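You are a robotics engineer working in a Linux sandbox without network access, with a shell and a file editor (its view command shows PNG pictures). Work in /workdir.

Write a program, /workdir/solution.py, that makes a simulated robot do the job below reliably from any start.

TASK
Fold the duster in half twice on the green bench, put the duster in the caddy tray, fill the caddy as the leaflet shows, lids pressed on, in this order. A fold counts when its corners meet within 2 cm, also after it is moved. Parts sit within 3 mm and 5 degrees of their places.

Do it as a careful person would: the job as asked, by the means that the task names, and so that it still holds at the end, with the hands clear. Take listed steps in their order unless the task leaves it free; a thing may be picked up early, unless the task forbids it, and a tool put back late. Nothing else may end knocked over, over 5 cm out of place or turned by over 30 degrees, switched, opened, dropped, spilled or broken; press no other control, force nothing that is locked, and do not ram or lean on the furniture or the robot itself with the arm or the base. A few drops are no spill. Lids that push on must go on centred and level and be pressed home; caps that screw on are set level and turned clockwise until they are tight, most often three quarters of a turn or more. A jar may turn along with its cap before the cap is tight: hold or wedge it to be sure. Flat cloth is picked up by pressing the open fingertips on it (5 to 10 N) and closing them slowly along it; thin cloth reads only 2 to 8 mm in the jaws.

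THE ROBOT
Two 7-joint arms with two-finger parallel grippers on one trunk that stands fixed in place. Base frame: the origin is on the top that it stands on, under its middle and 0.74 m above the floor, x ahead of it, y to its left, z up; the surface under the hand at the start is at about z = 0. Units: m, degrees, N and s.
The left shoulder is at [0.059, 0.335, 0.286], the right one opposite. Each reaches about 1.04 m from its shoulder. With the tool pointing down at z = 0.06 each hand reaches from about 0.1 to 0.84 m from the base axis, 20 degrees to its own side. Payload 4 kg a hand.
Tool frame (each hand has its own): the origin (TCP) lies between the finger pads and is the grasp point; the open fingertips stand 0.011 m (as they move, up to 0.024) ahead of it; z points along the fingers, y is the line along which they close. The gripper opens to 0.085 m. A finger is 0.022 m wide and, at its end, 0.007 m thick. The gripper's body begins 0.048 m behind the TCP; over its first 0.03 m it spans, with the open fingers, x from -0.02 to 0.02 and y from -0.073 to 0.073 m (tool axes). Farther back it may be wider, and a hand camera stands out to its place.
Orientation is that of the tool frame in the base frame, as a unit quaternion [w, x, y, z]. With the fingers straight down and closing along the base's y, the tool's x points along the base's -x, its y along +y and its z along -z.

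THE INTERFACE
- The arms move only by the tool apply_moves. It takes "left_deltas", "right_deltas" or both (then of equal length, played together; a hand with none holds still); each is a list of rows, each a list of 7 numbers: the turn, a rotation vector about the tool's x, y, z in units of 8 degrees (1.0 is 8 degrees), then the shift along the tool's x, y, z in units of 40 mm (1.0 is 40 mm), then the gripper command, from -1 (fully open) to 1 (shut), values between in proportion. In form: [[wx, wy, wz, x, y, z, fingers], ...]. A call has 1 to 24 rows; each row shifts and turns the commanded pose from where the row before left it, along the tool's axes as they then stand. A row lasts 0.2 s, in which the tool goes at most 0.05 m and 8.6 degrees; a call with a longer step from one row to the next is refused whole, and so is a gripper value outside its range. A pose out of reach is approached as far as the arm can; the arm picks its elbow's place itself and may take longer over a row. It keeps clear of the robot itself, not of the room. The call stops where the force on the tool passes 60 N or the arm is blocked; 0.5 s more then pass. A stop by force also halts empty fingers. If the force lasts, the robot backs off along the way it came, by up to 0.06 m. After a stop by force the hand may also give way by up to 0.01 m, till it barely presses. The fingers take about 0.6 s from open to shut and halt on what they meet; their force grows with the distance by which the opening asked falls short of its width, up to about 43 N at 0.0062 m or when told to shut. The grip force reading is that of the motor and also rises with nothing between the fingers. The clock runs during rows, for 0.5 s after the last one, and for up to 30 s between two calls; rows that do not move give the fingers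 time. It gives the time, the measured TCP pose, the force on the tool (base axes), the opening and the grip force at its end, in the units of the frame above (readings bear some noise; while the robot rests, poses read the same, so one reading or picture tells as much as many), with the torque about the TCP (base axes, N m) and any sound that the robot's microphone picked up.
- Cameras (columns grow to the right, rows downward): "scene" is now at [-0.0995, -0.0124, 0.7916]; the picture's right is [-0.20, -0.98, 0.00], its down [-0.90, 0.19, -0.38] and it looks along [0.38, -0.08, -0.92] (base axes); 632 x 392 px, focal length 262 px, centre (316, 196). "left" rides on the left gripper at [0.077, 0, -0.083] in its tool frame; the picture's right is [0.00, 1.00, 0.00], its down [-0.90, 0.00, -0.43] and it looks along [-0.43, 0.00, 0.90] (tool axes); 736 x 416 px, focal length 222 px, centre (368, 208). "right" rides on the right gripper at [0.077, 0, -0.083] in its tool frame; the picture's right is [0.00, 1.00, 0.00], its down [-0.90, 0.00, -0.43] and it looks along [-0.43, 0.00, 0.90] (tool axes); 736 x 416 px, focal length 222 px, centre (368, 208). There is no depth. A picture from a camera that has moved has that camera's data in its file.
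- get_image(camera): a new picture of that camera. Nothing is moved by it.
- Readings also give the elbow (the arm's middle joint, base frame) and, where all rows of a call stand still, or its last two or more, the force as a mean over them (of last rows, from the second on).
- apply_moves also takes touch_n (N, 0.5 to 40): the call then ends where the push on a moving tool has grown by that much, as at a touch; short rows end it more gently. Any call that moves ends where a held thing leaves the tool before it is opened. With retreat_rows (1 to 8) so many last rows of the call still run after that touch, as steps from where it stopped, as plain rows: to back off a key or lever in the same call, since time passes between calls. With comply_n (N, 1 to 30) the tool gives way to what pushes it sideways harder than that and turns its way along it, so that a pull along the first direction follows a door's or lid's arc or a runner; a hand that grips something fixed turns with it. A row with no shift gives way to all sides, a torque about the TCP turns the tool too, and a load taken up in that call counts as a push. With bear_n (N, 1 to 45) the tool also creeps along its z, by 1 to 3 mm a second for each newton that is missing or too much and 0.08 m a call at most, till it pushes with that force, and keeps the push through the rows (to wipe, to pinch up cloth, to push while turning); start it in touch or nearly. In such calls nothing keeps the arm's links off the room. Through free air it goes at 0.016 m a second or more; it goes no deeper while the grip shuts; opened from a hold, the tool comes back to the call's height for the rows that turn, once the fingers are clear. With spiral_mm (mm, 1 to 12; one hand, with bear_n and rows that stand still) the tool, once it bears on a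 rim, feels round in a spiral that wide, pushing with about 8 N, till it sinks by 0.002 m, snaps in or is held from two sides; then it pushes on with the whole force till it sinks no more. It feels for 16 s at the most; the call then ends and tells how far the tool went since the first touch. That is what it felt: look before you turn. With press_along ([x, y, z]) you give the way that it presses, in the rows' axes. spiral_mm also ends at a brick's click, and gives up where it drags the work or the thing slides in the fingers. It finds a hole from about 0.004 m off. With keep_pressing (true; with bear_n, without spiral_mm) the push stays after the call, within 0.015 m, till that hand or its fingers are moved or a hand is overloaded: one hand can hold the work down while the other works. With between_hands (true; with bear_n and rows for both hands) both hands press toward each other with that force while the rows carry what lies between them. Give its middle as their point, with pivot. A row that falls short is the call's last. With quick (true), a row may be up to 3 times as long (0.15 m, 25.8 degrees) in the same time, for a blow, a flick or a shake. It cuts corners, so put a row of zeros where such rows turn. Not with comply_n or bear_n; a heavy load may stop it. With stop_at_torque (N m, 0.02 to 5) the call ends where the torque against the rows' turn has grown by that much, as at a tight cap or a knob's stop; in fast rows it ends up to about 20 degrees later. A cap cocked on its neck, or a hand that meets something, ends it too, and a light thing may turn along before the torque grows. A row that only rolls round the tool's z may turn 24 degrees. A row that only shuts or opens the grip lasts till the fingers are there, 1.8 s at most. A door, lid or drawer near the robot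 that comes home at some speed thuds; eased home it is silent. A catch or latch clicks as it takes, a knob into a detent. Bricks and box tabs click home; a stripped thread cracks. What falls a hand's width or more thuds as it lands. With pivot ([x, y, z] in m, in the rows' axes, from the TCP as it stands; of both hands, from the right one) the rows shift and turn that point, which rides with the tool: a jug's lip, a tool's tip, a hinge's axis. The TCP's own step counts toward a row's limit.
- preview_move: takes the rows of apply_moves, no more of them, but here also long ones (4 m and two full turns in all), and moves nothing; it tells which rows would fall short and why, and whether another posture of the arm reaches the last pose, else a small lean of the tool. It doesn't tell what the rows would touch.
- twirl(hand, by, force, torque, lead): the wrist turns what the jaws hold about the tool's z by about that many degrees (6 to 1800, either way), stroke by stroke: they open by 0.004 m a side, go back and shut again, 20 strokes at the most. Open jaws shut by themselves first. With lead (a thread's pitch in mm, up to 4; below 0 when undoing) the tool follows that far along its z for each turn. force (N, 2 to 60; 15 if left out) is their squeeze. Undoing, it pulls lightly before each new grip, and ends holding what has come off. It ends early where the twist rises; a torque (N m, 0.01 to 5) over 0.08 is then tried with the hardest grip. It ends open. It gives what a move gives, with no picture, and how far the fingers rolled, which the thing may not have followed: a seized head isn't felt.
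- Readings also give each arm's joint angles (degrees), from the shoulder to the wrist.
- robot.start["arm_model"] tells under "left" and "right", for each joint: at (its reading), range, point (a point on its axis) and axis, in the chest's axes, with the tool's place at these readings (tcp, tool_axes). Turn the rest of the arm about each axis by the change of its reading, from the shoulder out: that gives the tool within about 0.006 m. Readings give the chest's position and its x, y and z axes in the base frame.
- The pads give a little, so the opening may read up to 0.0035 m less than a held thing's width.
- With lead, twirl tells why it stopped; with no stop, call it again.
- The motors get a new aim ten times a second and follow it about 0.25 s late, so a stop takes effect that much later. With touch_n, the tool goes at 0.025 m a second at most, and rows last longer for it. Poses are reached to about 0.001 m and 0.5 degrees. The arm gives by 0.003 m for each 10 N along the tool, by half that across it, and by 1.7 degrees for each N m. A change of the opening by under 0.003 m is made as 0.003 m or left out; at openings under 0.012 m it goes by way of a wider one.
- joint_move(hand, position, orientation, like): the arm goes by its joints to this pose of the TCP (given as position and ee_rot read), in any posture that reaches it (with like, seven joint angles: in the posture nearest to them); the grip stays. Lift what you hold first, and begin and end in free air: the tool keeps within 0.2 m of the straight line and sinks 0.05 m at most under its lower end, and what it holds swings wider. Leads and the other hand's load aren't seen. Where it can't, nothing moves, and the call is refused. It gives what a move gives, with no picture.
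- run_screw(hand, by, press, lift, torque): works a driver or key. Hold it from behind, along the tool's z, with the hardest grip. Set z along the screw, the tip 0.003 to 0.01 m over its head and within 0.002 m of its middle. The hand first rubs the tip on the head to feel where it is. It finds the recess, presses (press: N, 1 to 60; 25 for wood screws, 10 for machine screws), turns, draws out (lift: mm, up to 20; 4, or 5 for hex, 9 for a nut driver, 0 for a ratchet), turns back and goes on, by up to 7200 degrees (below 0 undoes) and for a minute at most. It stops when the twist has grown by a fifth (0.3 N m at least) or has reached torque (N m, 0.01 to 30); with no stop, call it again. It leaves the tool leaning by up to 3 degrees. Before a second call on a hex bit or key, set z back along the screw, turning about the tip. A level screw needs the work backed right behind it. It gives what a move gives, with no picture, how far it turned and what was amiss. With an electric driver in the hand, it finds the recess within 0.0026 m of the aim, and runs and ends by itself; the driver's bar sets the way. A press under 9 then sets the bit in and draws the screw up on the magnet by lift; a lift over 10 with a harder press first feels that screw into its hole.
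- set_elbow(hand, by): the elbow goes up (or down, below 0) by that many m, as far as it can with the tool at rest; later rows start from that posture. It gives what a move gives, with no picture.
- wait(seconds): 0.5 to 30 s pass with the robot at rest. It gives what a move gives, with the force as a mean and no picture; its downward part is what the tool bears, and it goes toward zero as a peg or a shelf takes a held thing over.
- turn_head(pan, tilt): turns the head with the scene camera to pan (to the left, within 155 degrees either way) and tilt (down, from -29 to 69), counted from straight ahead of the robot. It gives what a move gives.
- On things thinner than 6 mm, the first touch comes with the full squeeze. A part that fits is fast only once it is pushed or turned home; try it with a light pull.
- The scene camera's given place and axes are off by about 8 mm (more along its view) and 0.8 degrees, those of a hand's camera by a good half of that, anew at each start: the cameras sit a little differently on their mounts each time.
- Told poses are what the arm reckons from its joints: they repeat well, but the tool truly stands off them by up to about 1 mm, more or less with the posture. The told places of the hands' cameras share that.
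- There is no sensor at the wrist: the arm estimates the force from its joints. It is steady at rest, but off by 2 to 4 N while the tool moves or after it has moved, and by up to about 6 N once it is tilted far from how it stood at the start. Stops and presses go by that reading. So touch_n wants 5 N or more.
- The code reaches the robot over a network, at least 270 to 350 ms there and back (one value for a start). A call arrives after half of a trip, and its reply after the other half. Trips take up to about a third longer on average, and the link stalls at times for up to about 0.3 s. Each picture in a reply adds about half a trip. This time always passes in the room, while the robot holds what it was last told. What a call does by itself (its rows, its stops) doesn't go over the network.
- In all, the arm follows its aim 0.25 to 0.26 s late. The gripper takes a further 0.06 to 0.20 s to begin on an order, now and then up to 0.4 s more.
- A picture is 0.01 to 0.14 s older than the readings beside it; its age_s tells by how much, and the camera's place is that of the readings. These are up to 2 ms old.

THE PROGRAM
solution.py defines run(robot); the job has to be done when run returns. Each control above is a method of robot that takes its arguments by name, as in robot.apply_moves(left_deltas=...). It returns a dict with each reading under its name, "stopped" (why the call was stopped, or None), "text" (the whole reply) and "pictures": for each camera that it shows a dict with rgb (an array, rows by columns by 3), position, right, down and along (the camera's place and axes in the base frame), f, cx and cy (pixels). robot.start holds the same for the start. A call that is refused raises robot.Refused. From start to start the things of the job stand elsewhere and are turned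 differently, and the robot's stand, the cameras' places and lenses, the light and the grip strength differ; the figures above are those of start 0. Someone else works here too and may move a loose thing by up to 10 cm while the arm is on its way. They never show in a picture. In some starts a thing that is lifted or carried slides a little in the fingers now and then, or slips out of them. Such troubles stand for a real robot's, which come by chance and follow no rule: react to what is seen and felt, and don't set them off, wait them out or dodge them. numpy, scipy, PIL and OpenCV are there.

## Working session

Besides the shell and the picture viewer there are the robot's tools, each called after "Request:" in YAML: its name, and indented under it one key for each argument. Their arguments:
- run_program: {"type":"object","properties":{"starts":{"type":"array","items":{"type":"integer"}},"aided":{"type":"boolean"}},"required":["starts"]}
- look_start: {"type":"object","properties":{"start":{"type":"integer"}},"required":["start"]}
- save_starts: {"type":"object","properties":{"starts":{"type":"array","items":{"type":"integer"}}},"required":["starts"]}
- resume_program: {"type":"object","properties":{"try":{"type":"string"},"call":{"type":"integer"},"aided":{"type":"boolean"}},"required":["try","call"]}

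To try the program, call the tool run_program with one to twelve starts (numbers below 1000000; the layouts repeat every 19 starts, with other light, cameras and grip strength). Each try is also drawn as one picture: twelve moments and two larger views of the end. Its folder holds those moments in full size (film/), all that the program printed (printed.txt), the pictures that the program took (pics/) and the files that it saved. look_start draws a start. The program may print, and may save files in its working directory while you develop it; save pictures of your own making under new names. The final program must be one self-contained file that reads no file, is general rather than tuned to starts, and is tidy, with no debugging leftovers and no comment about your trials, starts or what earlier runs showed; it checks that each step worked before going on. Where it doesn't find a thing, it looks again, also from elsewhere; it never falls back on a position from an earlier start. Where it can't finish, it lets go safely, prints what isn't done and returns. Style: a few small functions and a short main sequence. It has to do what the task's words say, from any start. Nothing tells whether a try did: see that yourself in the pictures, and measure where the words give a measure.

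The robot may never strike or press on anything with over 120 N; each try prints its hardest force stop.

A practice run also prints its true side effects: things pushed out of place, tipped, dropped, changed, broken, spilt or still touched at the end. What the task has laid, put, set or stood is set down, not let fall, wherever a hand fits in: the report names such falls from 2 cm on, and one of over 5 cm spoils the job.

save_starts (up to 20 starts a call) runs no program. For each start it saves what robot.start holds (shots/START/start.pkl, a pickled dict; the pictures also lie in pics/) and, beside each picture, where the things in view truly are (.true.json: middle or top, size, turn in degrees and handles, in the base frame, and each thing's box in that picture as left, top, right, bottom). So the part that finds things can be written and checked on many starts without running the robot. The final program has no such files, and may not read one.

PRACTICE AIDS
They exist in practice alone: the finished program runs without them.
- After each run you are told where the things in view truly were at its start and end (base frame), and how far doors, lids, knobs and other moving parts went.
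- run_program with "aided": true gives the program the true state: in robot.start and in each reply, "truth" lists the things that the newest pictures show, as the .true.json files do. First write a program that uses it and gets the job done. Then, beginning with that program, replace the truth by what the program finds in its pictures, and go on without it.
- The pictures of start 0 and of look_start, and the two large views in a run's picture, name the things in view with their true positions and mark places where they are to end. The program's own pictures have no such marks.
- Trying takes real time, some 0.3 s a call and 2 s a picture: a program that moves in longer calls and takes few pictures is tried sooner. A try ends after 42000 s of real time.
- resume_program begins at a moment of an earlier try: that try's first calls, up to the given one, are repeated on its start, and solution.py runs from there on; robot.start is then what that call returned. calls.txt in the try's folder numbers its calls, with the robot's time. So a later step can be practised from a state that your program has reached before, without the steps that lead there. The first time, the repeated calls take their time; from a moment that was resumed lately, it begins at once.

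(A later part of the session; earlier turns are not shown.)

```bash
cd /workdir && cat dev/t_film.py; ls runs/027_start7/pics | tail -32 | tr '\n' ' '; ls runs/027_start7/film; dev/lg.sh 027 4 200 | cut -c1-170 | head -40
```

```text
# t_film.py run_dir calls... : crops of the pictures taken at these calls (a-b ranges too)
import sys; sys.path.insert(0,'/workdir/dev')
from t_top import *
out=[]
for arg in sys.argv[2:]:
    run,cs=arg.split(':'); r=Rec(ns,f'runs/{sys.argv[1]}_start{run}'); want=set()
    for c in cs.split(','): a=c.split('-'); want|=set(range(int(a[0]),int(a[-1])+1))
    for x in r.shots:
        if x['call'] in want:
            im=cv2.imread(x['file'])[30:350,368-170:368+170].copy(); cv2.putText(im,f"{run}/{x['call']} {x['cam']}",(3,14),0,.5,(255,255,255),1); out.append(im)
cv2.imwrite('v/a.png',grid(out,min(len(out),5)))
148_left.json 148_left.png 149_right.json 149_right.png 152_left.json 152_left.png 153_right.json 153_right.png 156_left.json 156_left.png 157_right.json 157_right.png 165_left.json 165_left.png 167_left.json 167_left.png 171_right.json 171_right.png 177_right.json 177_right.png 179_right.json 179_right.png 180_left.json 180_left.png 182_right.json 182_right.png 189_left.json 189_left.png 191_left.json 191_left.png 193_scene.json 193_scene.png 00_0s.png
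01_14s.png
02_51s.png
03_73s.png
04_93s.png
05_118s.png
06_143s.png
07_185s.png
08_218s.png
09_257s.png
10_328s.png
11_359s.png
4 {'open1': 0.06,'tent': 0.04,'back': 0.005,'open2': 0.035,'carry': 'C','face': 0.03,'stow_open': 0.042,'stow_force': 5}
  calibrate right [0.4,-0.8,0.8,3.1,1.0,-4.0,-1.1,0.6,2.5] [0.87,0.82,0.67,0.77,0.85]
caddy [0.4144,-0.1568,0.0] 0.0478 ((-0.21999999999999967),(0.23000000000000034))
  caddy [0.0,-0.0,0.0] [1150.0,1380.0]
  survey 18 []
  calibrate left [0.4,0.7,-0.1,1.4,2.7,3.6,2.0,1.8,-1.4] [0.84,0.82]
caddy [0.4149,-0.1561,0.0] 0.0449
VIEW 31 t 78 L None [389,498] [26,185,222,153] bl [1,6,35,19] w 15 hem 40 open 0.21 3h3 2-65
  drag [431,409] [650,350]
  agree 0.99
    slid 39 [[-236,-20,1],[-295,148,1],[-125,105,1],[6,-16,1]]
VIEW 45 t 102 L None [508,435] [182,224,220,246] bl [1,9,32,1] w 28 hem 16 open 0.54 0h3 3h3 1-3
  no room
  drag [416,331] [280,230]
  agree 0.98
    slid 54 [[-11,-13,1],[11,283,1],[239,218,1],[280,-13,1]]
VIEW 61 t 129 L None [419,358] [292,278,270,295] bl [7,16,26,0] w 13 hem 5 open 0.93 off [6,1,64,4] z[1,1,1,1]
  agree 0.95
  pinched 72 [(0.0103,0),(0.0023,1)]
    pinched 0.0103 0.0023 73 [[-272,-20,1],[-250,239,1],[-13,205,1],[21,-27,1]]
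    hung 0.249 0.244 1 76 [[28,-270,248],[15,-252,41],[-3,35,54],[9,15,246]]
VIEW 86 t 188 L None [516,464] [289,249,293,251] bl [3,8,5,0] w 8 hem 6 open 0.84 off [1,5,47,37] z[1,1,1,1]
  agree 0.97
  pinched 96 [(0.0053,0),(0.0023,0)]
    pinched 0.0053 0.0023 97 [[173,-269,1],[-22,-270,1],[-40,20,3],[142,20,1]]
    hung 0.256 0.244 -1 99 [[27,-266,44],[36,-260,245],[-6,17,232],[-14,23,58]]
VIEW 109 t 241 L None [437,452] [278,236,299,259] bl [2,4,6,4] w 11 hem 5 open 0.82 off [46,48,2,1] z[1,1,1,1]
  agree 0.89
  pinched 119 [(0.0023,3),(0.0042,3)]
    pinched 0.0023 0.0042 120 [[168,-251,1],[-23,-270,1],[-39,20,1],[125,44,1]]
    hung 0.0023 0.0023 123 [[-191,-196,29],[-186,-190,32],[22,18,32],[18,15,30]]
    laid 126 [[-282,-102,1],[-281,-94,2],[-70,114,2],[-71,108,1]]
VIEW 137 t 305 L None [362,443] [144,300,145,293] bl [1,7,7,6] w 19 hem 8 open 0.51 0-141 3-145 3-45 2h2 1h2
  agree 0.95
  pinched 147 [(0.008,0),(0.0023,0)]
    pinched 0.008 0.0023 148 [[-226,-168,2],[-215,-170,3],[-5,37,3],[-7,34,1]]
    hung 0.266 0.244 -1 151 [[-47,-178,79],[21,-264,244],[-20,19,251],[-18,18,250]]
VIEW 161 t 362 L None [385,447] [350,243,88,212] bl [20,50,7,30] w 23 hem 5 open 0.44 1-31 0-31 3-44 3-20
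  drag [512,463] [650,560]
  agree 0.97
```

```bash
cd /workdir && python3 dev/t_film.py 027 7:118-126 0:122-126 8:117-121 && echo ok
```

```text
ok
```

View /workdir/v/a.png

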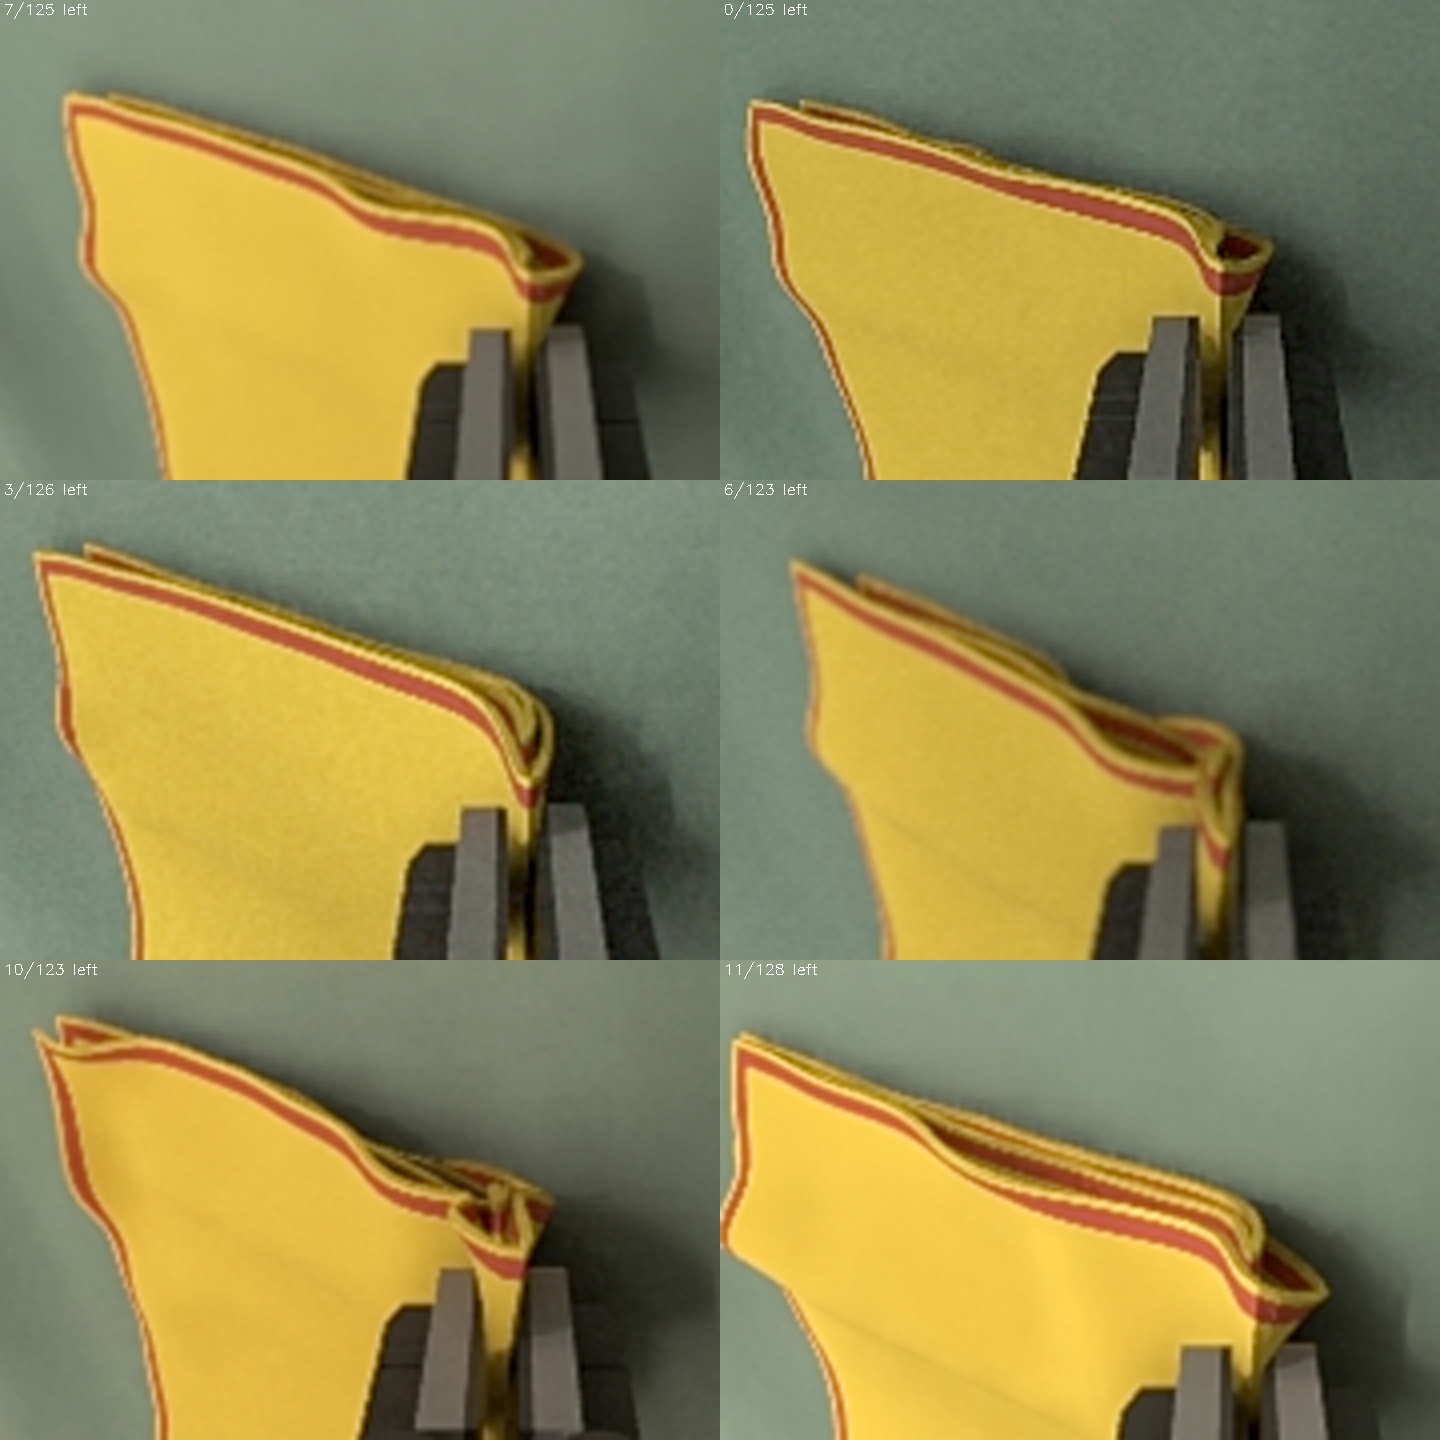

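```bash
cd /workdir && cat > dev/t_zoom.py <<'E'
# t_zoom.py RUN x0,y0,x1,y1 scale cols S:calls ...
import sys; sys.path.insert(0,'/workdir/dev')
from t_top import *
x0,y0,x1,y1=map(int,sys.argv[2].split(',')); k=float(sys.argv[3]); out=[]
for arg in sys.argv[5:]:
    run,cs=arg.split(':'); r=Rec(ns,f'runs/{sys.argv[1]}_start{run}'); want=set()
    for c in cs.split(','): a=c.split('-'); want|=set(range(int(a[0]),int(a[-1])+1))
    for x in r.shots:
        if x['call'] in want:
            im=cv2.resize(cv2.imread(x['file'])[y0:y1,x0:x1],None,fx=k,fy=k,interpolation=cv2.INTER_CUBIC); im=(255*(im/255.)**.75).astype(np.uint8); cv2.putText(im,f"{run}/{x['call']} {x['cam']}",(3,14),0,.5,(255,255,255),1); out.append(im)
cv2.imwrite('v/a.png',grid(out,min(len(out),int(sys.argv[4]))))
E
python3 dev/t_zoom.py 027 240,150,420,270 4 2 7:125 0:125 3:126 6:123 10:123 11:128
```

```text
(no output)
```

View /workdir/v/a.png

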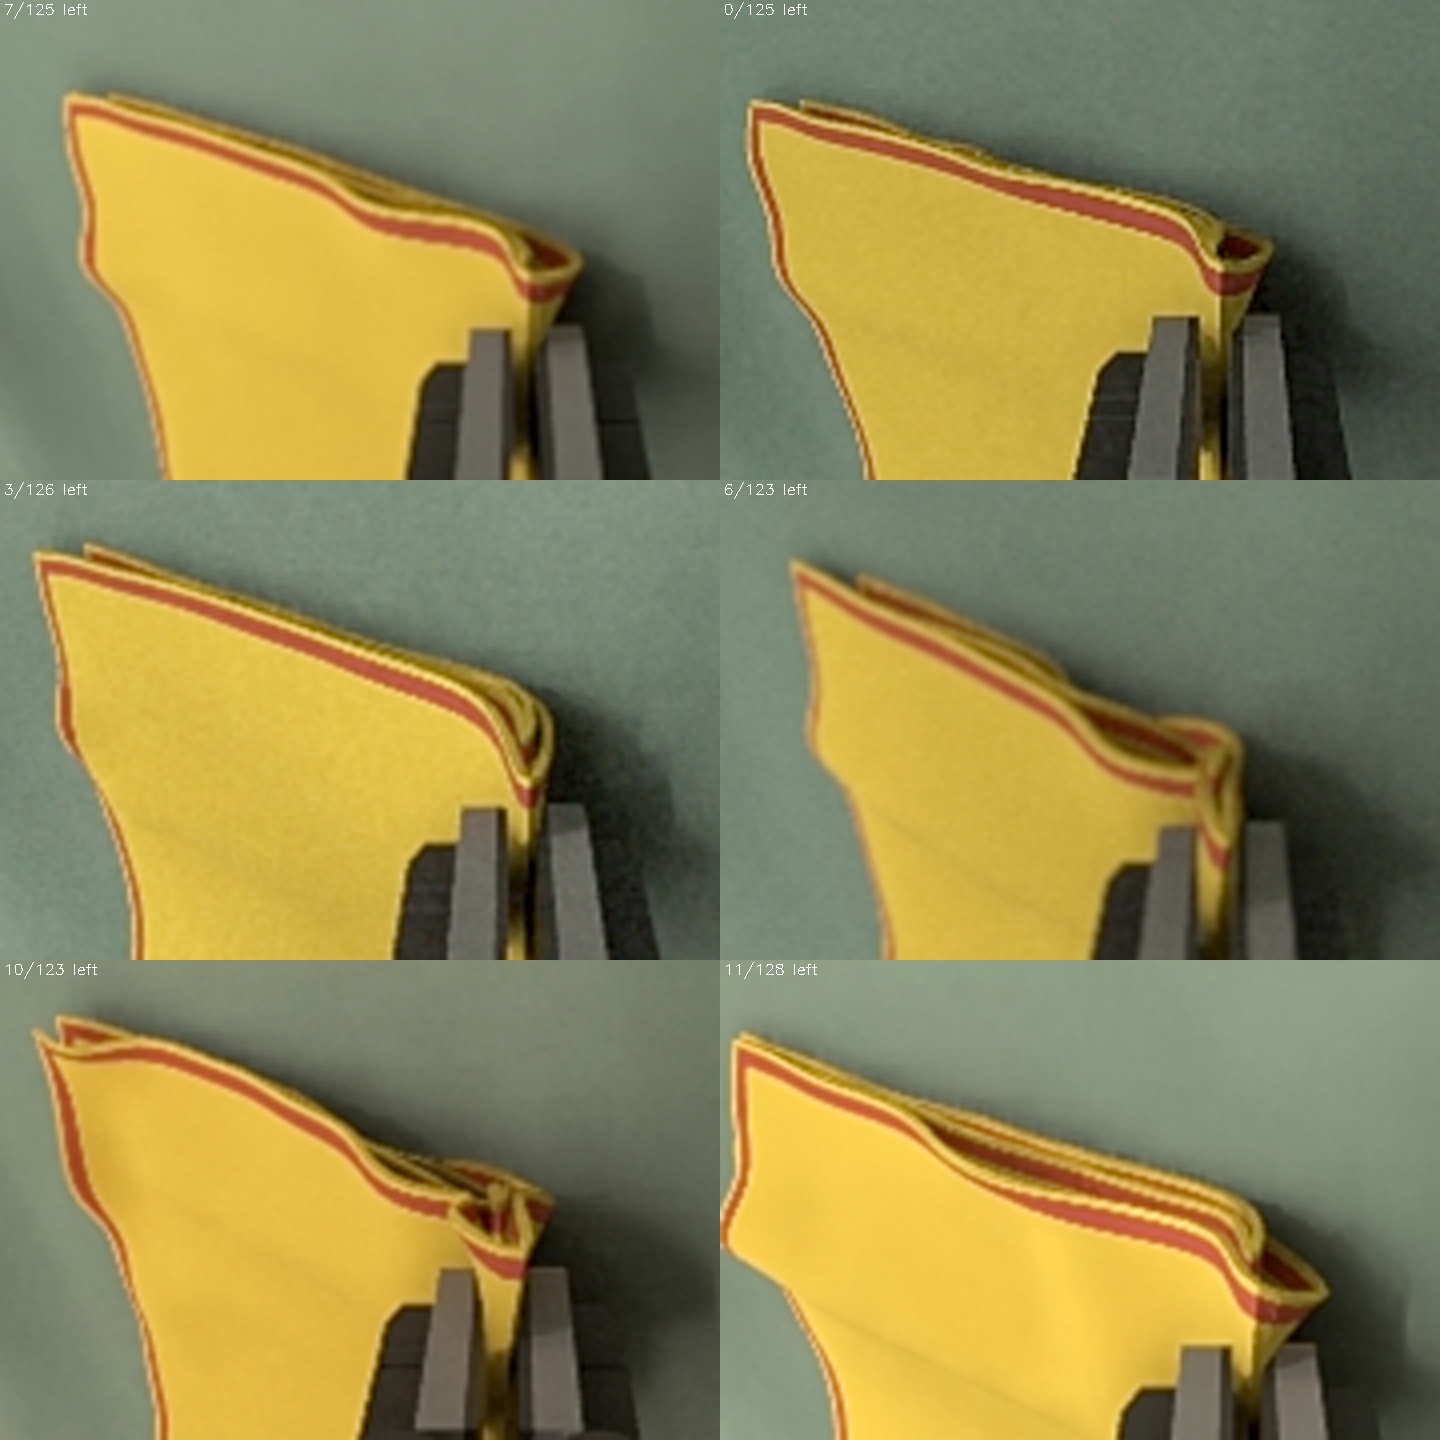

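```bash
cd /workdir && cat src/10_geom.py src/20_arm.py src/30_rig.py
```

```text
import itertools
from contextlib import suppress
from dataclasses import dataclass, field, replace
from functools import cached_property

import cv2
import numpy as np
from numpy.linalg import inv
from scipy import ndimage, optimize
from scipy.spatial.transform import Rotation, Slerp

X, Y, Z = np.eye(3)
HANDS = ("left", "right")


class Trouble(Exception):
    """A step did not work out."""


class Slipped(Trouble):
    """What the fingers held has left them."""


class NoRoom(Trouble):
    """A step cannot be made in this way; nothing has been touched."""


# ---------------------------------------------------------------- geometry

def norm(v):
    return np.linalg.norm(v, axis=-1)


def unit(v):
    v = np.asarray(v, float)
    return v / np.maximum(norm(v), 1e-12)[..., None]


def turn(axis, degrees):
    return Rotation.from_rotvec(unit(axis) * np.radians(degrees)).as_matrix()


def pose(position, rotation=np.eye(3)):
    frame = np.eye(4)
    frame[:3, :3], frame[:3, 3] = rotation, position
    return frame


def shifted(frame, by):
    moved = frame.copy()
    moved[..., :3, 3] += by
    return moved


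def raised(frame, height):
    return shifted(frame, Z * max(height - frame[2, 3], 0))


def spun(degrees, axis=Z):
    return pose((0, 0, 0), turn(axis, degrees))


def about(point, motion):
    return pose(point) @ motion @ pose(-point)


def apply(frame, points):
    return np.asarray(points) @ np.swapaxes(frame[..., :3, :3], -1, -2) + (
        frame[..., None, :3, 3] if frame.ndim > 2 else frame[:3, 3])


def turned_by(frame):
    return np.degrees(np.arccos(np.clip((np.trace(frame[..., :3, :3], axis1=-2, axis2=-1) - 1) / 2, -1, 1)))


def angle_between(a, b):
    return np.degrees(np.arccos(np.clip(np.sum(unit(a) * unit(b), -1), -1, 1)))


def heading(degrees):
    return turn(Z, degrees) @ X


def bearing(v):
    return np.degrees(np.arctan2(v[1], v[0]))


def level(point, height=0.0):
    return np.array([point[0], point[1], height])


def downward(yaw=0.0, lean=0.0, roll=0.0):
    """Tool axes with the fingers down. The camera looks towards `yaw`; `lean` tips the fingers that way too."""
    return Rotation.from_euler("ZXY", [yaw, roll, -lean], degrees=True).as_matrix() * [-1, 1, -1]


def spaced(frames, speed, spin, ease=True):
    """Cut a path of poses per hand into rows of 0.2 s that all hands play together."""
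    legs = [np.maximum(norm(np.diff(f[:, :3, 3], axis=0)) / speed, np.degrees(Rotation.from_matrix(
        np.swapaxes(f[:-1, :3, :3], 1, 2) @ f[1:, :3, :3]).magnitude()) / spin) for f in frames]
    times = np.r_[0, np.cumsum(np.max(legs, axis=0) + 1e-5)]
    count = int(np.ceil(times[-1] / 0.2 * (4 / 3 if ease else 1)))
    middle = np.arange(count) + 0.5
    pace = np.minimum(1, np.minimum(middle, count - middle) * 4 / count) if ease else np.ones(count)
    when = np.minimum(np.r_[0, np.cumsum(pace)] / pace.sum() * times[-1], times[-1])
    paths = []
    for f in frames:
        path = np.tile(np.eye(4), (count + 1, 1, 1))
        path[:, :3, :3] = Slerp(times, Rotation.from_matrix(f[:, :3, :3]))(when).as_matrix()
        path[:, :3, 3] = np.transpose([np.interp(when, times, f[:, k, 3]) for k in range(3)])
        paths.append(path)
    return paths


def rough_rows(*paths):
    """Paths cut finely enough to plan with."""
    return spaced([np.array([p[0], *p]) for p in paths], 0.15, 50, ease=False)


# ---------------------------------------------------------------- the arms and the room

FULL_OPEN = 0.085


def fingertip(opening):
    """How far the fingertips stand ahead of the TCP."""
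    return float(np.interp(opening, [0, 0.02, 0.04, 0.06, 0.075, 0.085], [0.0245, 0.0242, 0.0227, 0.0195, 0.0153, 0.011]))


def hand_balls(opening):
    """The gripper and its camera as balls (x, y, z, radius) in the tool frame."""
    half, tip = opening / 2, fingertip(opening)
    finger = [(x, half + 0.004 + 0.12 * back, tip - 0.004 - back, 0.004 + 0.12 * back)
              for back in (0, 0.008, 0.017, 0.027) for x in (-0.007 + 0.12 * back, 0.007 - 0.12 * back)]
    finger += [(0, half + 0.014, tip - 0.045, 0.015), (0, 0.034 + half / 2, tip - 0.07, 0.017),
               (0, 0.05, -0.078, 0.02), (0.05, 0.028, -0.16, 0.032), (0.085, 0.01, -0.09, 0.027)]
    finger = np.array(finger)
    return np.vstack([finger, finger * [1, -1, 1, 1], [(0, 0, -0.085, 0.039), (0, 0, -0.125, 0.042)]])


class Arm:
    """Kinematics of one arm; every method takes whole batches of joint angles."""

    def __init__(self, model, chest):
        self.zero = np.radians(model["at"])
        self.low, self.high = np.radians(model["range"]).T
        self.points, self.axes = np.add(model["point"], chest), unit(model["axis"])
        self.tool = pose(np.add(model["tcp"], chest), Rotation.from_matrix(np.transpose(model["tool_axes"])).as_matrix())
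        self.twists = np.zeros((7, 4, 4))
        self.twists[:, :3, :3] = np.cross(np.eye(3), self.axes[:, None])
        self.twists[:, :3, 3] = np.cross(self.points, self.axes)

    def forward(self, q):
        angle = (q - self.zero)[..., None, None]
        links = np.eye(4) + np.sin(angle) * self.twists + (1 - np.cos(angle)) * (self.twists @ self.twists)
        for i in range(1, 7):
            links[:, i] = links[:, i - 1] @ links[:, i]
        points = (links[..., :3, :3] @ self.points[..., None])[..., 0] + links[..., :3, 3]
        return links[:, 6] @ self.tool, points, (links[..., :3, :3] @ self.axes[..., None])[..., 0]

    def solve(self, goal, q, rounds):
        """Move the joints as little as possible towards the goal, as the arm itself does."""
        for _ in range(rounds):
            tool, points, axes = self.forward(q)
            twist = Rotation.from_matrix(goal[:3, :3] @ np.swapaxes(tool[:, :3, :3], 1, 2)).as_rotvec()
            error = np.c_[goal[:3, 3] - tool[:, :3, 3], 0.3 * twist]
            if norm(error).max() < 3e-4:
                break
            effect = np.concatenate([np.cross(axes, tool[:, None, :3, 3] - points), 0.3 * axes], axis=2)
            step = (effect @ np.linalg.solve(np.swapaxes(effect, 1, 2) @ effect + 1e-4 * np.eye(6), error[..., None]))[..., 0]
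            q = np.clip(q + step / np.maximum(1, np.abs(step).max(1, keepdims=True) / 0.4), self.low, self.high)
        return q, norm(error) < 1e-3

    def postures(self, goal):
        """A spread of elbow-up postures that reach the goal."""
        seeds = np.random.default_rng(0).uniform([-90, 10, -60, 60, -120, -20, -170], [90, 60, 60, 120, 120, 90, 170], (60, 7))
        q, reached = self.solve(goal, np.radians(seeds), 30)
        return q[reached & (self.forward(q)[1][:, 3, 2] > 0.33)]

    def slack(self, q):
        """Degrees left to the nearest joint stop or to the stretched elbow."""
        left = np.degrees(np.minimum(q - self.low, self.high - q))
        return (left - [8, 5, 8, 3, 8, 5, 8]).min(axis=-1).clip(max=np.degrees(q[..., 3]) - 18)

    def elbow_up(self, tools):
        """Shoulder, elbow and wrist for tool poses, with the elbow as high as it goes."""
        shoulder, wrist = self.points[1], apply(tools, [(0, 0, -0.31)])[:, 0]
        upper, fore = norm(self.points[[3, 5]] - self.points[[1, 3]])
        span, along = norm(wrist - shoulder)[:, None], unit(wrist - shoulder)
        ahead = (upper ** 2 - fore ** 2 + span ** 2) / (2 * span)
        aside = unit(Z - along[:, 2:] * along) * np.sqrt(np.maximum(upper ** 2 - ahead ** 2, 0))
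        return np.stack([shoulder + 0 * wrist, shoulder + ahead * along + aside, wrist], axis=1)


def arm_balls(joints, tool, hand):
    """The links from shoulder over elbow to wrist, and the hand, as balls: centres per posture, and radii."""
    ends = np.concatenate([joints, apply(tool, [(0, 0, -0.142)])], axis=1)
    share = np.linspace(0, 1, 7)[:, None]
    links = [ends[:, k, None] * (1 - share) + ends[:, k + 1, None] * share for k in range(3)]
    radii = np.r_[np.linspace(0.06, 0.072, 7), np.linspace(0.06, 0.046, 7), np.linspace(0.05, 0.045, 7), hand[:, 3]]
    return np.concatenate(links + [apply(tool, hand[:, :3])], axis=1), radii


def box_distance(points, low, high):
    outside = np.maximum(np.subtract(low, points), points - np.asarray(high))
    return norm(np.maximum(outside, 0)) + np.minimum(outside.max(axis=-1), 0)


@dataclass
class Room:
    """The furniture, which stands in a fixed way round the board, and the caddy on that board."""
    board: np.ndarray
    caddy: np.ndarray
    leaflet: tuple = (-0.33, 0.28)    # from where to where along the bench the leaflet may stand

    def distance(self, points):
        p, c = points - self.board[:3, 3], (points - self.caddy[:3, 3]) @ self.caddy[:3, :3]
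        boxes = [(p, (0.028, -0.6, 0.66), (0.4, 0.49, 2)),                                                       # wall shelves
                 (p, (0.12, 0.42, 0.60), (0.4, 0.47, 2)), (p, (0.12, -0.44, 0.60), (0.4, -0.39, 2)),             # their brackets
                 (p, (0.14, 0.77, -1), (0.4, 1.3, 0.27)), (p, (-0.2, 0.66, -1), (0.07, 0.75, 0.02)),             # the next table's things
                 (p, (-0.21, -0.283, -1), (0.11, 0.187, 0.012)), (c, (-0.098, -0.18, -1), (0.098, 0.0, 0.028)),  # board, deck
                 (c, (-0.098, -0.022, -1), (0.098, -0.016, 0.04)), (c, (-0.098, 0.174, -1), (0.098, 0.18, 0.04)),    # tray walls
                 (c, (-0.098, -0.022, -1), (-0.092, 0.18, 0.04)), (c, (0.092, -0.022, -1), (0.098, 0.18, 0.04)),
                 (p, (-1, -1, 0.3), (0.4, -0.56, 2)),                                                            # room for the elbow
                 (points, (-0.2, -0.045, -1), (0.05, 0.045, 1))]                                                 # the head's post
        leaflet = np.maximum(box_distance(p, (0.127, self.leaflet[0], -1), (0.4, self.leaflet[1], 0.27)),
                             (p - [0.127, 0, 0]) @ unit([-0.265, 0, 0.145]))
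        return np.min([box_distance(*box) for box in boxes] + [leaflet, 0.37 - p[..., 0], p[..., 1] + 0.578, p[..., 2]], axis=0)


def ball_gap(centres, radii, others, other_radii):
    """Smallest gap between two sets of balls, per posture."""
    square = (centres ** 2).sum(-1)[..., None] + (others ** 2).sum(-1)[..., None, :] - 2 * centres @ np.swapaxes(others, -1, -2)
    return (np.sqrt(np.maximum(square, 0)) - radii[:, None] - other_radii).min(axis=(-1, -2))


class Rig:
    """The robot with what it knows of its surroundings: it plans, moves and looks."""

    def __init__(self, robot):
        self.robot, self.state = robot, robot.start
        self.arms = {h: Arm(robot.start["arm_model"][h], robot.start["chest position"]) for h in HANDS}
        self.opening = dict.fromkeys(HANDS, FULL_OPEN)      # the opening last asked for
        self.mount = {}                                     # corrections before and after a camera's told place
        self.white = {}                                     # each camera's white balance
        self.room, self.parts, self.heard = None, [], []

    def tool(self, hand):
        w, x, y, z = self.state[hand + "_ee_rot"]
        return pose(self.state[hand + "_position"], Rotation.from_quat([x, y, z, w]).as_matrix())

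    def joints(self, hand):
        return np.radians(self.state[hand + "_joint angles"])

    def width(self, hand):
        return self.state[hand + "_grip_width"]

    def force(self, hand):
        return np.array(self.state[hand + "_wrist_force"])

    # planning

    def body(self, hand, q):
        tool, points, _ = self.arms[hand].forward(q)
        return arm_balls(points[:, [1, 3, 5]], tool, hand_balls(self.opening[hand]))

    def gaps(self, centres, radii, ignore=()):
        """Smallest gap from sets of balls to the room and the loose things."""
        distances = [self.room.distance(centres)]
        for part in self.parts:
            if part.frame is not None and part not in ignore:
                distances.append(part.shape.solids[0].distance(apply(inv(part.frame), centres)))
        return (np.min(distances, axis=0) - radii).min(axis=-1)

    def own_gaps(self, centres, radii):
        """Smallest gap from an arm to both shoulder columns and to itself."""
        columns = np.array([self.arms[h].points[1] - Z * z for h in HANDS for z in np.arange(0, 0.29, 0.04)])
        return np.minimum(ball_gap(centres[:, 11:], radii[11:], columns, np.full(len(columns), 0.056)),
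                          ball_gap(centres[:, 21:], radii[21:], centres[:, :7], np.full(7, 0.055)))

    def clearance(self, hand, q, ignore=()):
        """Smallest gap to the room, the loose things and the robot itself, per posture. Parts or hands may be ignored."""
        centres, radii = self.body(hand, q)
        gaps, other = [self.gaps(centres, radii, ignore), self.own_gaps(centres, radii)], HANDS[hand == "left"]
        if other not in ignore:
            gaps.append(ball_gap(centres, radii + 0.01, *self.body(other, self.joints(other)[None])))
        return np.min(gaps, axis=0)

    def stance(self, tips, yaws, slants, square=False):
        """Poses that put shut fingertips on given points, with lean and roll as near the wish as reach and room allow.

        Square hands keep the roll that is asked for. Also gives the worst shortfall, in metres."""
        hands, shut = list(tips), hand_balls(0.02)[hand_balls(0.02)[:, 2] < -0.015]
        wish = np.array([slants[h] for h in hands], float)

        def poses(tilts):
            axes = [downward(yaws[h], *tilt) for h, tilt in zip(hands, np.where([True, not square], tilts.reshape(-1, 2), wish))]
            return [pose(tips[h] - r[:, 2] * fingertip(0), r) for h, r in zip(hands, axes)]

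        def shortfalls(tilts):
            bodies, short = [], []
            for hand, tool in zip(hands, poses(tilts)):
                joints = self.arms[hand].elbow_up(tool[None])
                centres, radii = arm_balls(joints, tool[None], shut)
                span = norm(joints[0, 2] - joints[0, 0])
                room = (self.room.distance(centres[0]) - radii).min()
                short += [span - 0.68, 0.31 - span, 0.012 - room]
                bodies += [centres, radii]
            return np.maximum(short + ([0.03 - ball_gap(*bodies)[0]] if len(hands) > 1 else []), 0)

        tilts = optimize.least_squares(lambda t: np.r_[t - wish.ravel(), 5000 * shortfalls(t)], wish.ravel(), max_nfev=40).x
        return dict(zip(hands, poses(tilts))), shortfalls(tilts).max()

    def follow(self, hand, q, rows, gap, ignore=()):
        """Trace rows from each posture; gives the postures on the way and the joint slack (below 0: no good)."""
        arm, trace, fine = self.arms[hand], [q], np.ones(len(q), bool)
        for frame in rows[1:]:
            q = q.copy()
            if fine.any():
                q[fine], fine[fine] = arm.solve(frame, q[fine], 6)
            fine &= np.abs(q - trace[-1]).max(axis=1) < 0.45
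            trace.append(q)
        trace, ramp = np.stack(trace, axis=1), 0.003 * (np.arange(len(rows)) - 2)
        slack = np.where(fine, arm.slack(trace[:, 1:]).min(axis=1), -1)
        for i in np.flatnonzero(slack > 0):
            gaps = self.clearance(hand, trace[i], ignore)
            if (gaps < np.minimum(gap, np.minimum(gaps[0] + ramp, max(gaps[-1], 0.007) + ramp[::-1]))).any():
                slack[i] = -1
        return trace, slack

    def traces(self, hand, rows, ignore=()):
        """The ways in which the arm can play these rows, best first, and their merits."""
        arm, q = self.arms[hand], self.arms[hand].postures(rows[0])
        q = q[(arm.slack(q) > 0) & (self.clearance(hand, q, ignore) > 0.002)] if len(q) else q
        if len(q) == 0:
            return q[:, None], []
        trace, slack = self.follow(hand, q, rows, -0.002, ignore)
        elbows = arm.forward(trace.reshape(-1, 7))[1][:, 3].reshape(len(q), -1, 3)
        merit = (np.minimum(slack, 20) + 40 * elbows[:, 0, 2] + 400 * self.room.distance(elbows).min(axis=1).clip(max=0.125)
                 - 3 * np.abs(q - self.joints(hand)).max(axis=1))
        order = [i for i in np.argsort(-merit) if slack[i] > 0]
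        return trace[order], merit[order]

    def way(self, hand, frames, ignore=()):
        """A clear way to the first pose, in a posture from which straight moves lead through the others, or None.

        It has three parts: straight legs, postures to swing through, and straight legs again."""
        here, q, work = self.tool(hand), self.joints(hand)[None], rough_rows(frames)[0]
        for top in (0, 0.1, 0.135, 0.17, 0.22):
            legs = [raised(here, top), raised(frames[0], top), frames[0]]
            trace, slack = self.follow(hand, q, rough_rows([here, *legs])[0], 0.012)
            if slack[0] > 0 and self.follow(hand, trace[:, -1], work, -0.002, ignore)[1][0] > 2:
                return legs, [], []
        for start, end in ((0.15, 0.15), (0.15, 0), (0, 0.15), (0.25, 0.15)):
            trace, slack = self.follow(hand, q, rough_rows([here, raised(here, start)])[0], 0.012)
            goals = self.traces(hand, rough_rows([raised(frames[0], end), *frames])[0], ignore)[0][:, 0]
            if slack[0] > 0 and (swings := self.swing_route(hand, trace[0, -1], goals)):
                return [raised(here, start)], swings, [raised(frames[0], end), frames[0]]
        return None

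    def paired_postures(self, paths):
        """Postures from which both arms can play their paths together without meeting."""
        options = [self.traces(h, rows, ignore=HANDS) for h, rows in zip(HANDS, rough_rows(*(paths[h] for h in HANDS)))]
        bodies = [[self.body(h, trace[::2]) for trace in traces[:20]] for h, (traces, _) in zip(HANDS, options)]
        best, chosen = -np.inf, None
        for (i, left), (j, right) in itertools.product(*map(enumerate, bodies)):
            merit = options[0][1][i] + options[1][1][j]
            if merit + 30 > best and (gap := ball_gap(*left, *right).min()) > 0.012 and merit + min(500 * gap, 30) > best:
                best, chosen = merit + min(500 * gap, 30), {"left": options[0][0][i, 0], "right": options[1][0][j, 0]}
        return chosen

    def swing_route(self, hand, q, goals):
        """Postures, joined by clear joint moves, that lead from one to any of the goal postures."""
        if len(goals) == 0:
            return None
        arm, rng = self.arms[hand], np.random.default_rng(1)
        gaps = [self.clearance(hand, p[None])[0] for p in (q, goals[0])]

        def clear(a, b, margin):
            path = np.linspace(a, b, 3 + int(np.abs(b - a).max() / 0.06))
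            away = np.minimum(np.abs(path - q).max(axis=1), np.abs(path[:, None] - np.array(goals)).max(axis=2).min(axis=1))
            return (self.clearance(hand, path) > np.minimum(margin, min(gaps) - 0.004 + 0.1 * away)).all()

        for goal in goals[:8]:
            if clear(q, goal, 0.025):
                return [goal]
        for margin, attempt in itertools.product((0.025, 0.008), range(0, 400, 2)):
            goal = goals[attempt // 2 % min(4, len(goals))]
            middle = (q + goal) / 2 + np.radians([0, -15, 0, -10, 0, 0, 0])
            vias = [np.clip(middle + side * (goal - q) + rng.normal(0, 0.15 + attempt / 500, 7), arm.low + 0.2, arm.high - 0.2)
                    for side in ([0] if attempt < 100 else [-0.4, 0.4])]
            if all(clear(a, b, margin) for a, b in zip([q, *vias], [*vias, goal])):
                return [*vias, goal]
        return None

    # moving

    def command(self, hand):
        return 1 - 2 * self.opening[hand] / FULL_OPEN

    def play(self, rows, **options):
        """Run rows, and make sure that nothing cut them short but a touch or a seat that they felt for."""
        for first in range(0, len(next(iter(rows.values()))), 24):
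            self.state = self.robot.apply_moves(
                **{h + "_deltas": np.asarray(r, float)[first:first + 24].tolist() for h, r in rows.items()}, **options)
            self.heard.append(str(self.state.get("heard")))
            stop = self.state["stopped"] or next((f"{k}: {v}" for k, v in self.state.items() if "out of reach" in k), None)
            if stop and ("as much as was asked" in stop or "it sank" in stop):
                return True
            if stop:
                raise (Slipped if "left the tool" in stop else Trouble)(stop)
        return False

    def glide(self, paths, speed=0.15, spin=30, **options):
        """Move hands together along straight legs, starting and ending gently. Tells whether a touch ended it."""
        frames = spaced([np.array([self.tool(h), *p]) for h, p in paths.items()], speed, spin, ease="touch_n" not in options)
        rows = {}
        for hand, path in zip(paths, frames):
            steps = inv(path[:-1]) @ path[1:]
            rows[hand] = np.c_[Rotation.from_matrix(steps[:, :3, :3]).as_rotvec(degrees=True) / 8, steps[:, :3, 3] / 0.04,
                               np.full(len(steps), self.command(hand))]
        return self.play(rows, **options)

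    def jaws(self, openings, rows=1, **options):
        """Bring the fingers to these openings, spread over so many rows."""
        moves = {}
        for hand, opening in openings.items():
            before = 1 - 2 * min(self.width(hand), FULL_OPEN) / FULL_OPEN
            self.opening[hand] = opening
            moves[hand] = np.c_[np.zeros((rows, 6)), np.linspace(before, self.command(hand), rows + 1)[1:].clip(-1, 1)]
        self.play(moves, **options)

    def swing(self, hand, goal):
        """Go to a posture by the joints, in pieces short enough to stay near the straight line."""
        q = self.joints(hand)
        tools = self.arms[hand].forward(np.linspace(q, goal, 15))[0]
        line = np.linspace(tools[0, :3, 3], tools[-1, :3, 3], 15)
        if norm(tools[:, :3, 3] - line).max() > 0.14 or tools[:, 2, 3].min() < line[:, 2].min() - 0.035:
            self.swing(hand, (q + goal) / 2)
            return self.swing(hand, goal)
        x, y, z, w = Rotation.from_matrix(tools[-1, :3, :3]).as_quat().tolist()
        try:
            self.state = self.robot.joint_move(hand=hand, position=tools[-1, :3, 3].tolist(), orientation=[w, x, y, z],
                                               like=np.degrees(goal).tolist())
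        except self.robot.Refused as refusal:
            raise Trouble(f"joint move refused: {refusal}") from None
        if self.state["stopped"]:
            raise Trouble(self.state["stopped"])

    def go(self, hand, way):
        before, swings, after = way
        if len(before) and np.abs(np.array(before) - self.tool(hand)).max() > 0.002:
            self.glide({hand: before}, 0.2, 40)
        for q in swings:
            self.swing(hand, q)
        if len(after):
            self.glide({hand: after}, 0.2, 40)

    def travel(self, hand, *frames, ignore=()):
        """Go through free air to the first pose, ready to go on through the others."""
        if not (way := self.way(hand, frames, ignore)):
            raise NoRoom(f"the {hand} arm has no clear way to {frames[0][:3, 3].round(2)}")
        self.go(hand, way)

    def line_up(self, paths):
        """Bring one hand or both to the start of their paths."""
        if len(paths) == 1:
            return self.travel(*paths, *next(iter(paths.values())))
        goals = self.paired_postures(paths)
        for hand in HANDS:
            if not goals or not (swings := self.swing_route(hand, self.joints(hand), [goals[hand]])):
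                raise NoRoom("the arms cannot work together there")
            self.go(hand, ([], swings, paths[hand][:1]))

    def settle(self, hand, frame, within=0.0005):
        """Take out what is left of the error after a move."""
        for _ in range(3):
            error = inv(self.tool(hand)) @ frame
            if norm(error[:3, 3]) < within and Rotation.from_matrix(error[:3, :3]).magnitude() < 12 * within:
                return
            self.glide({hand: [frame]}, 0.05, 15)
```

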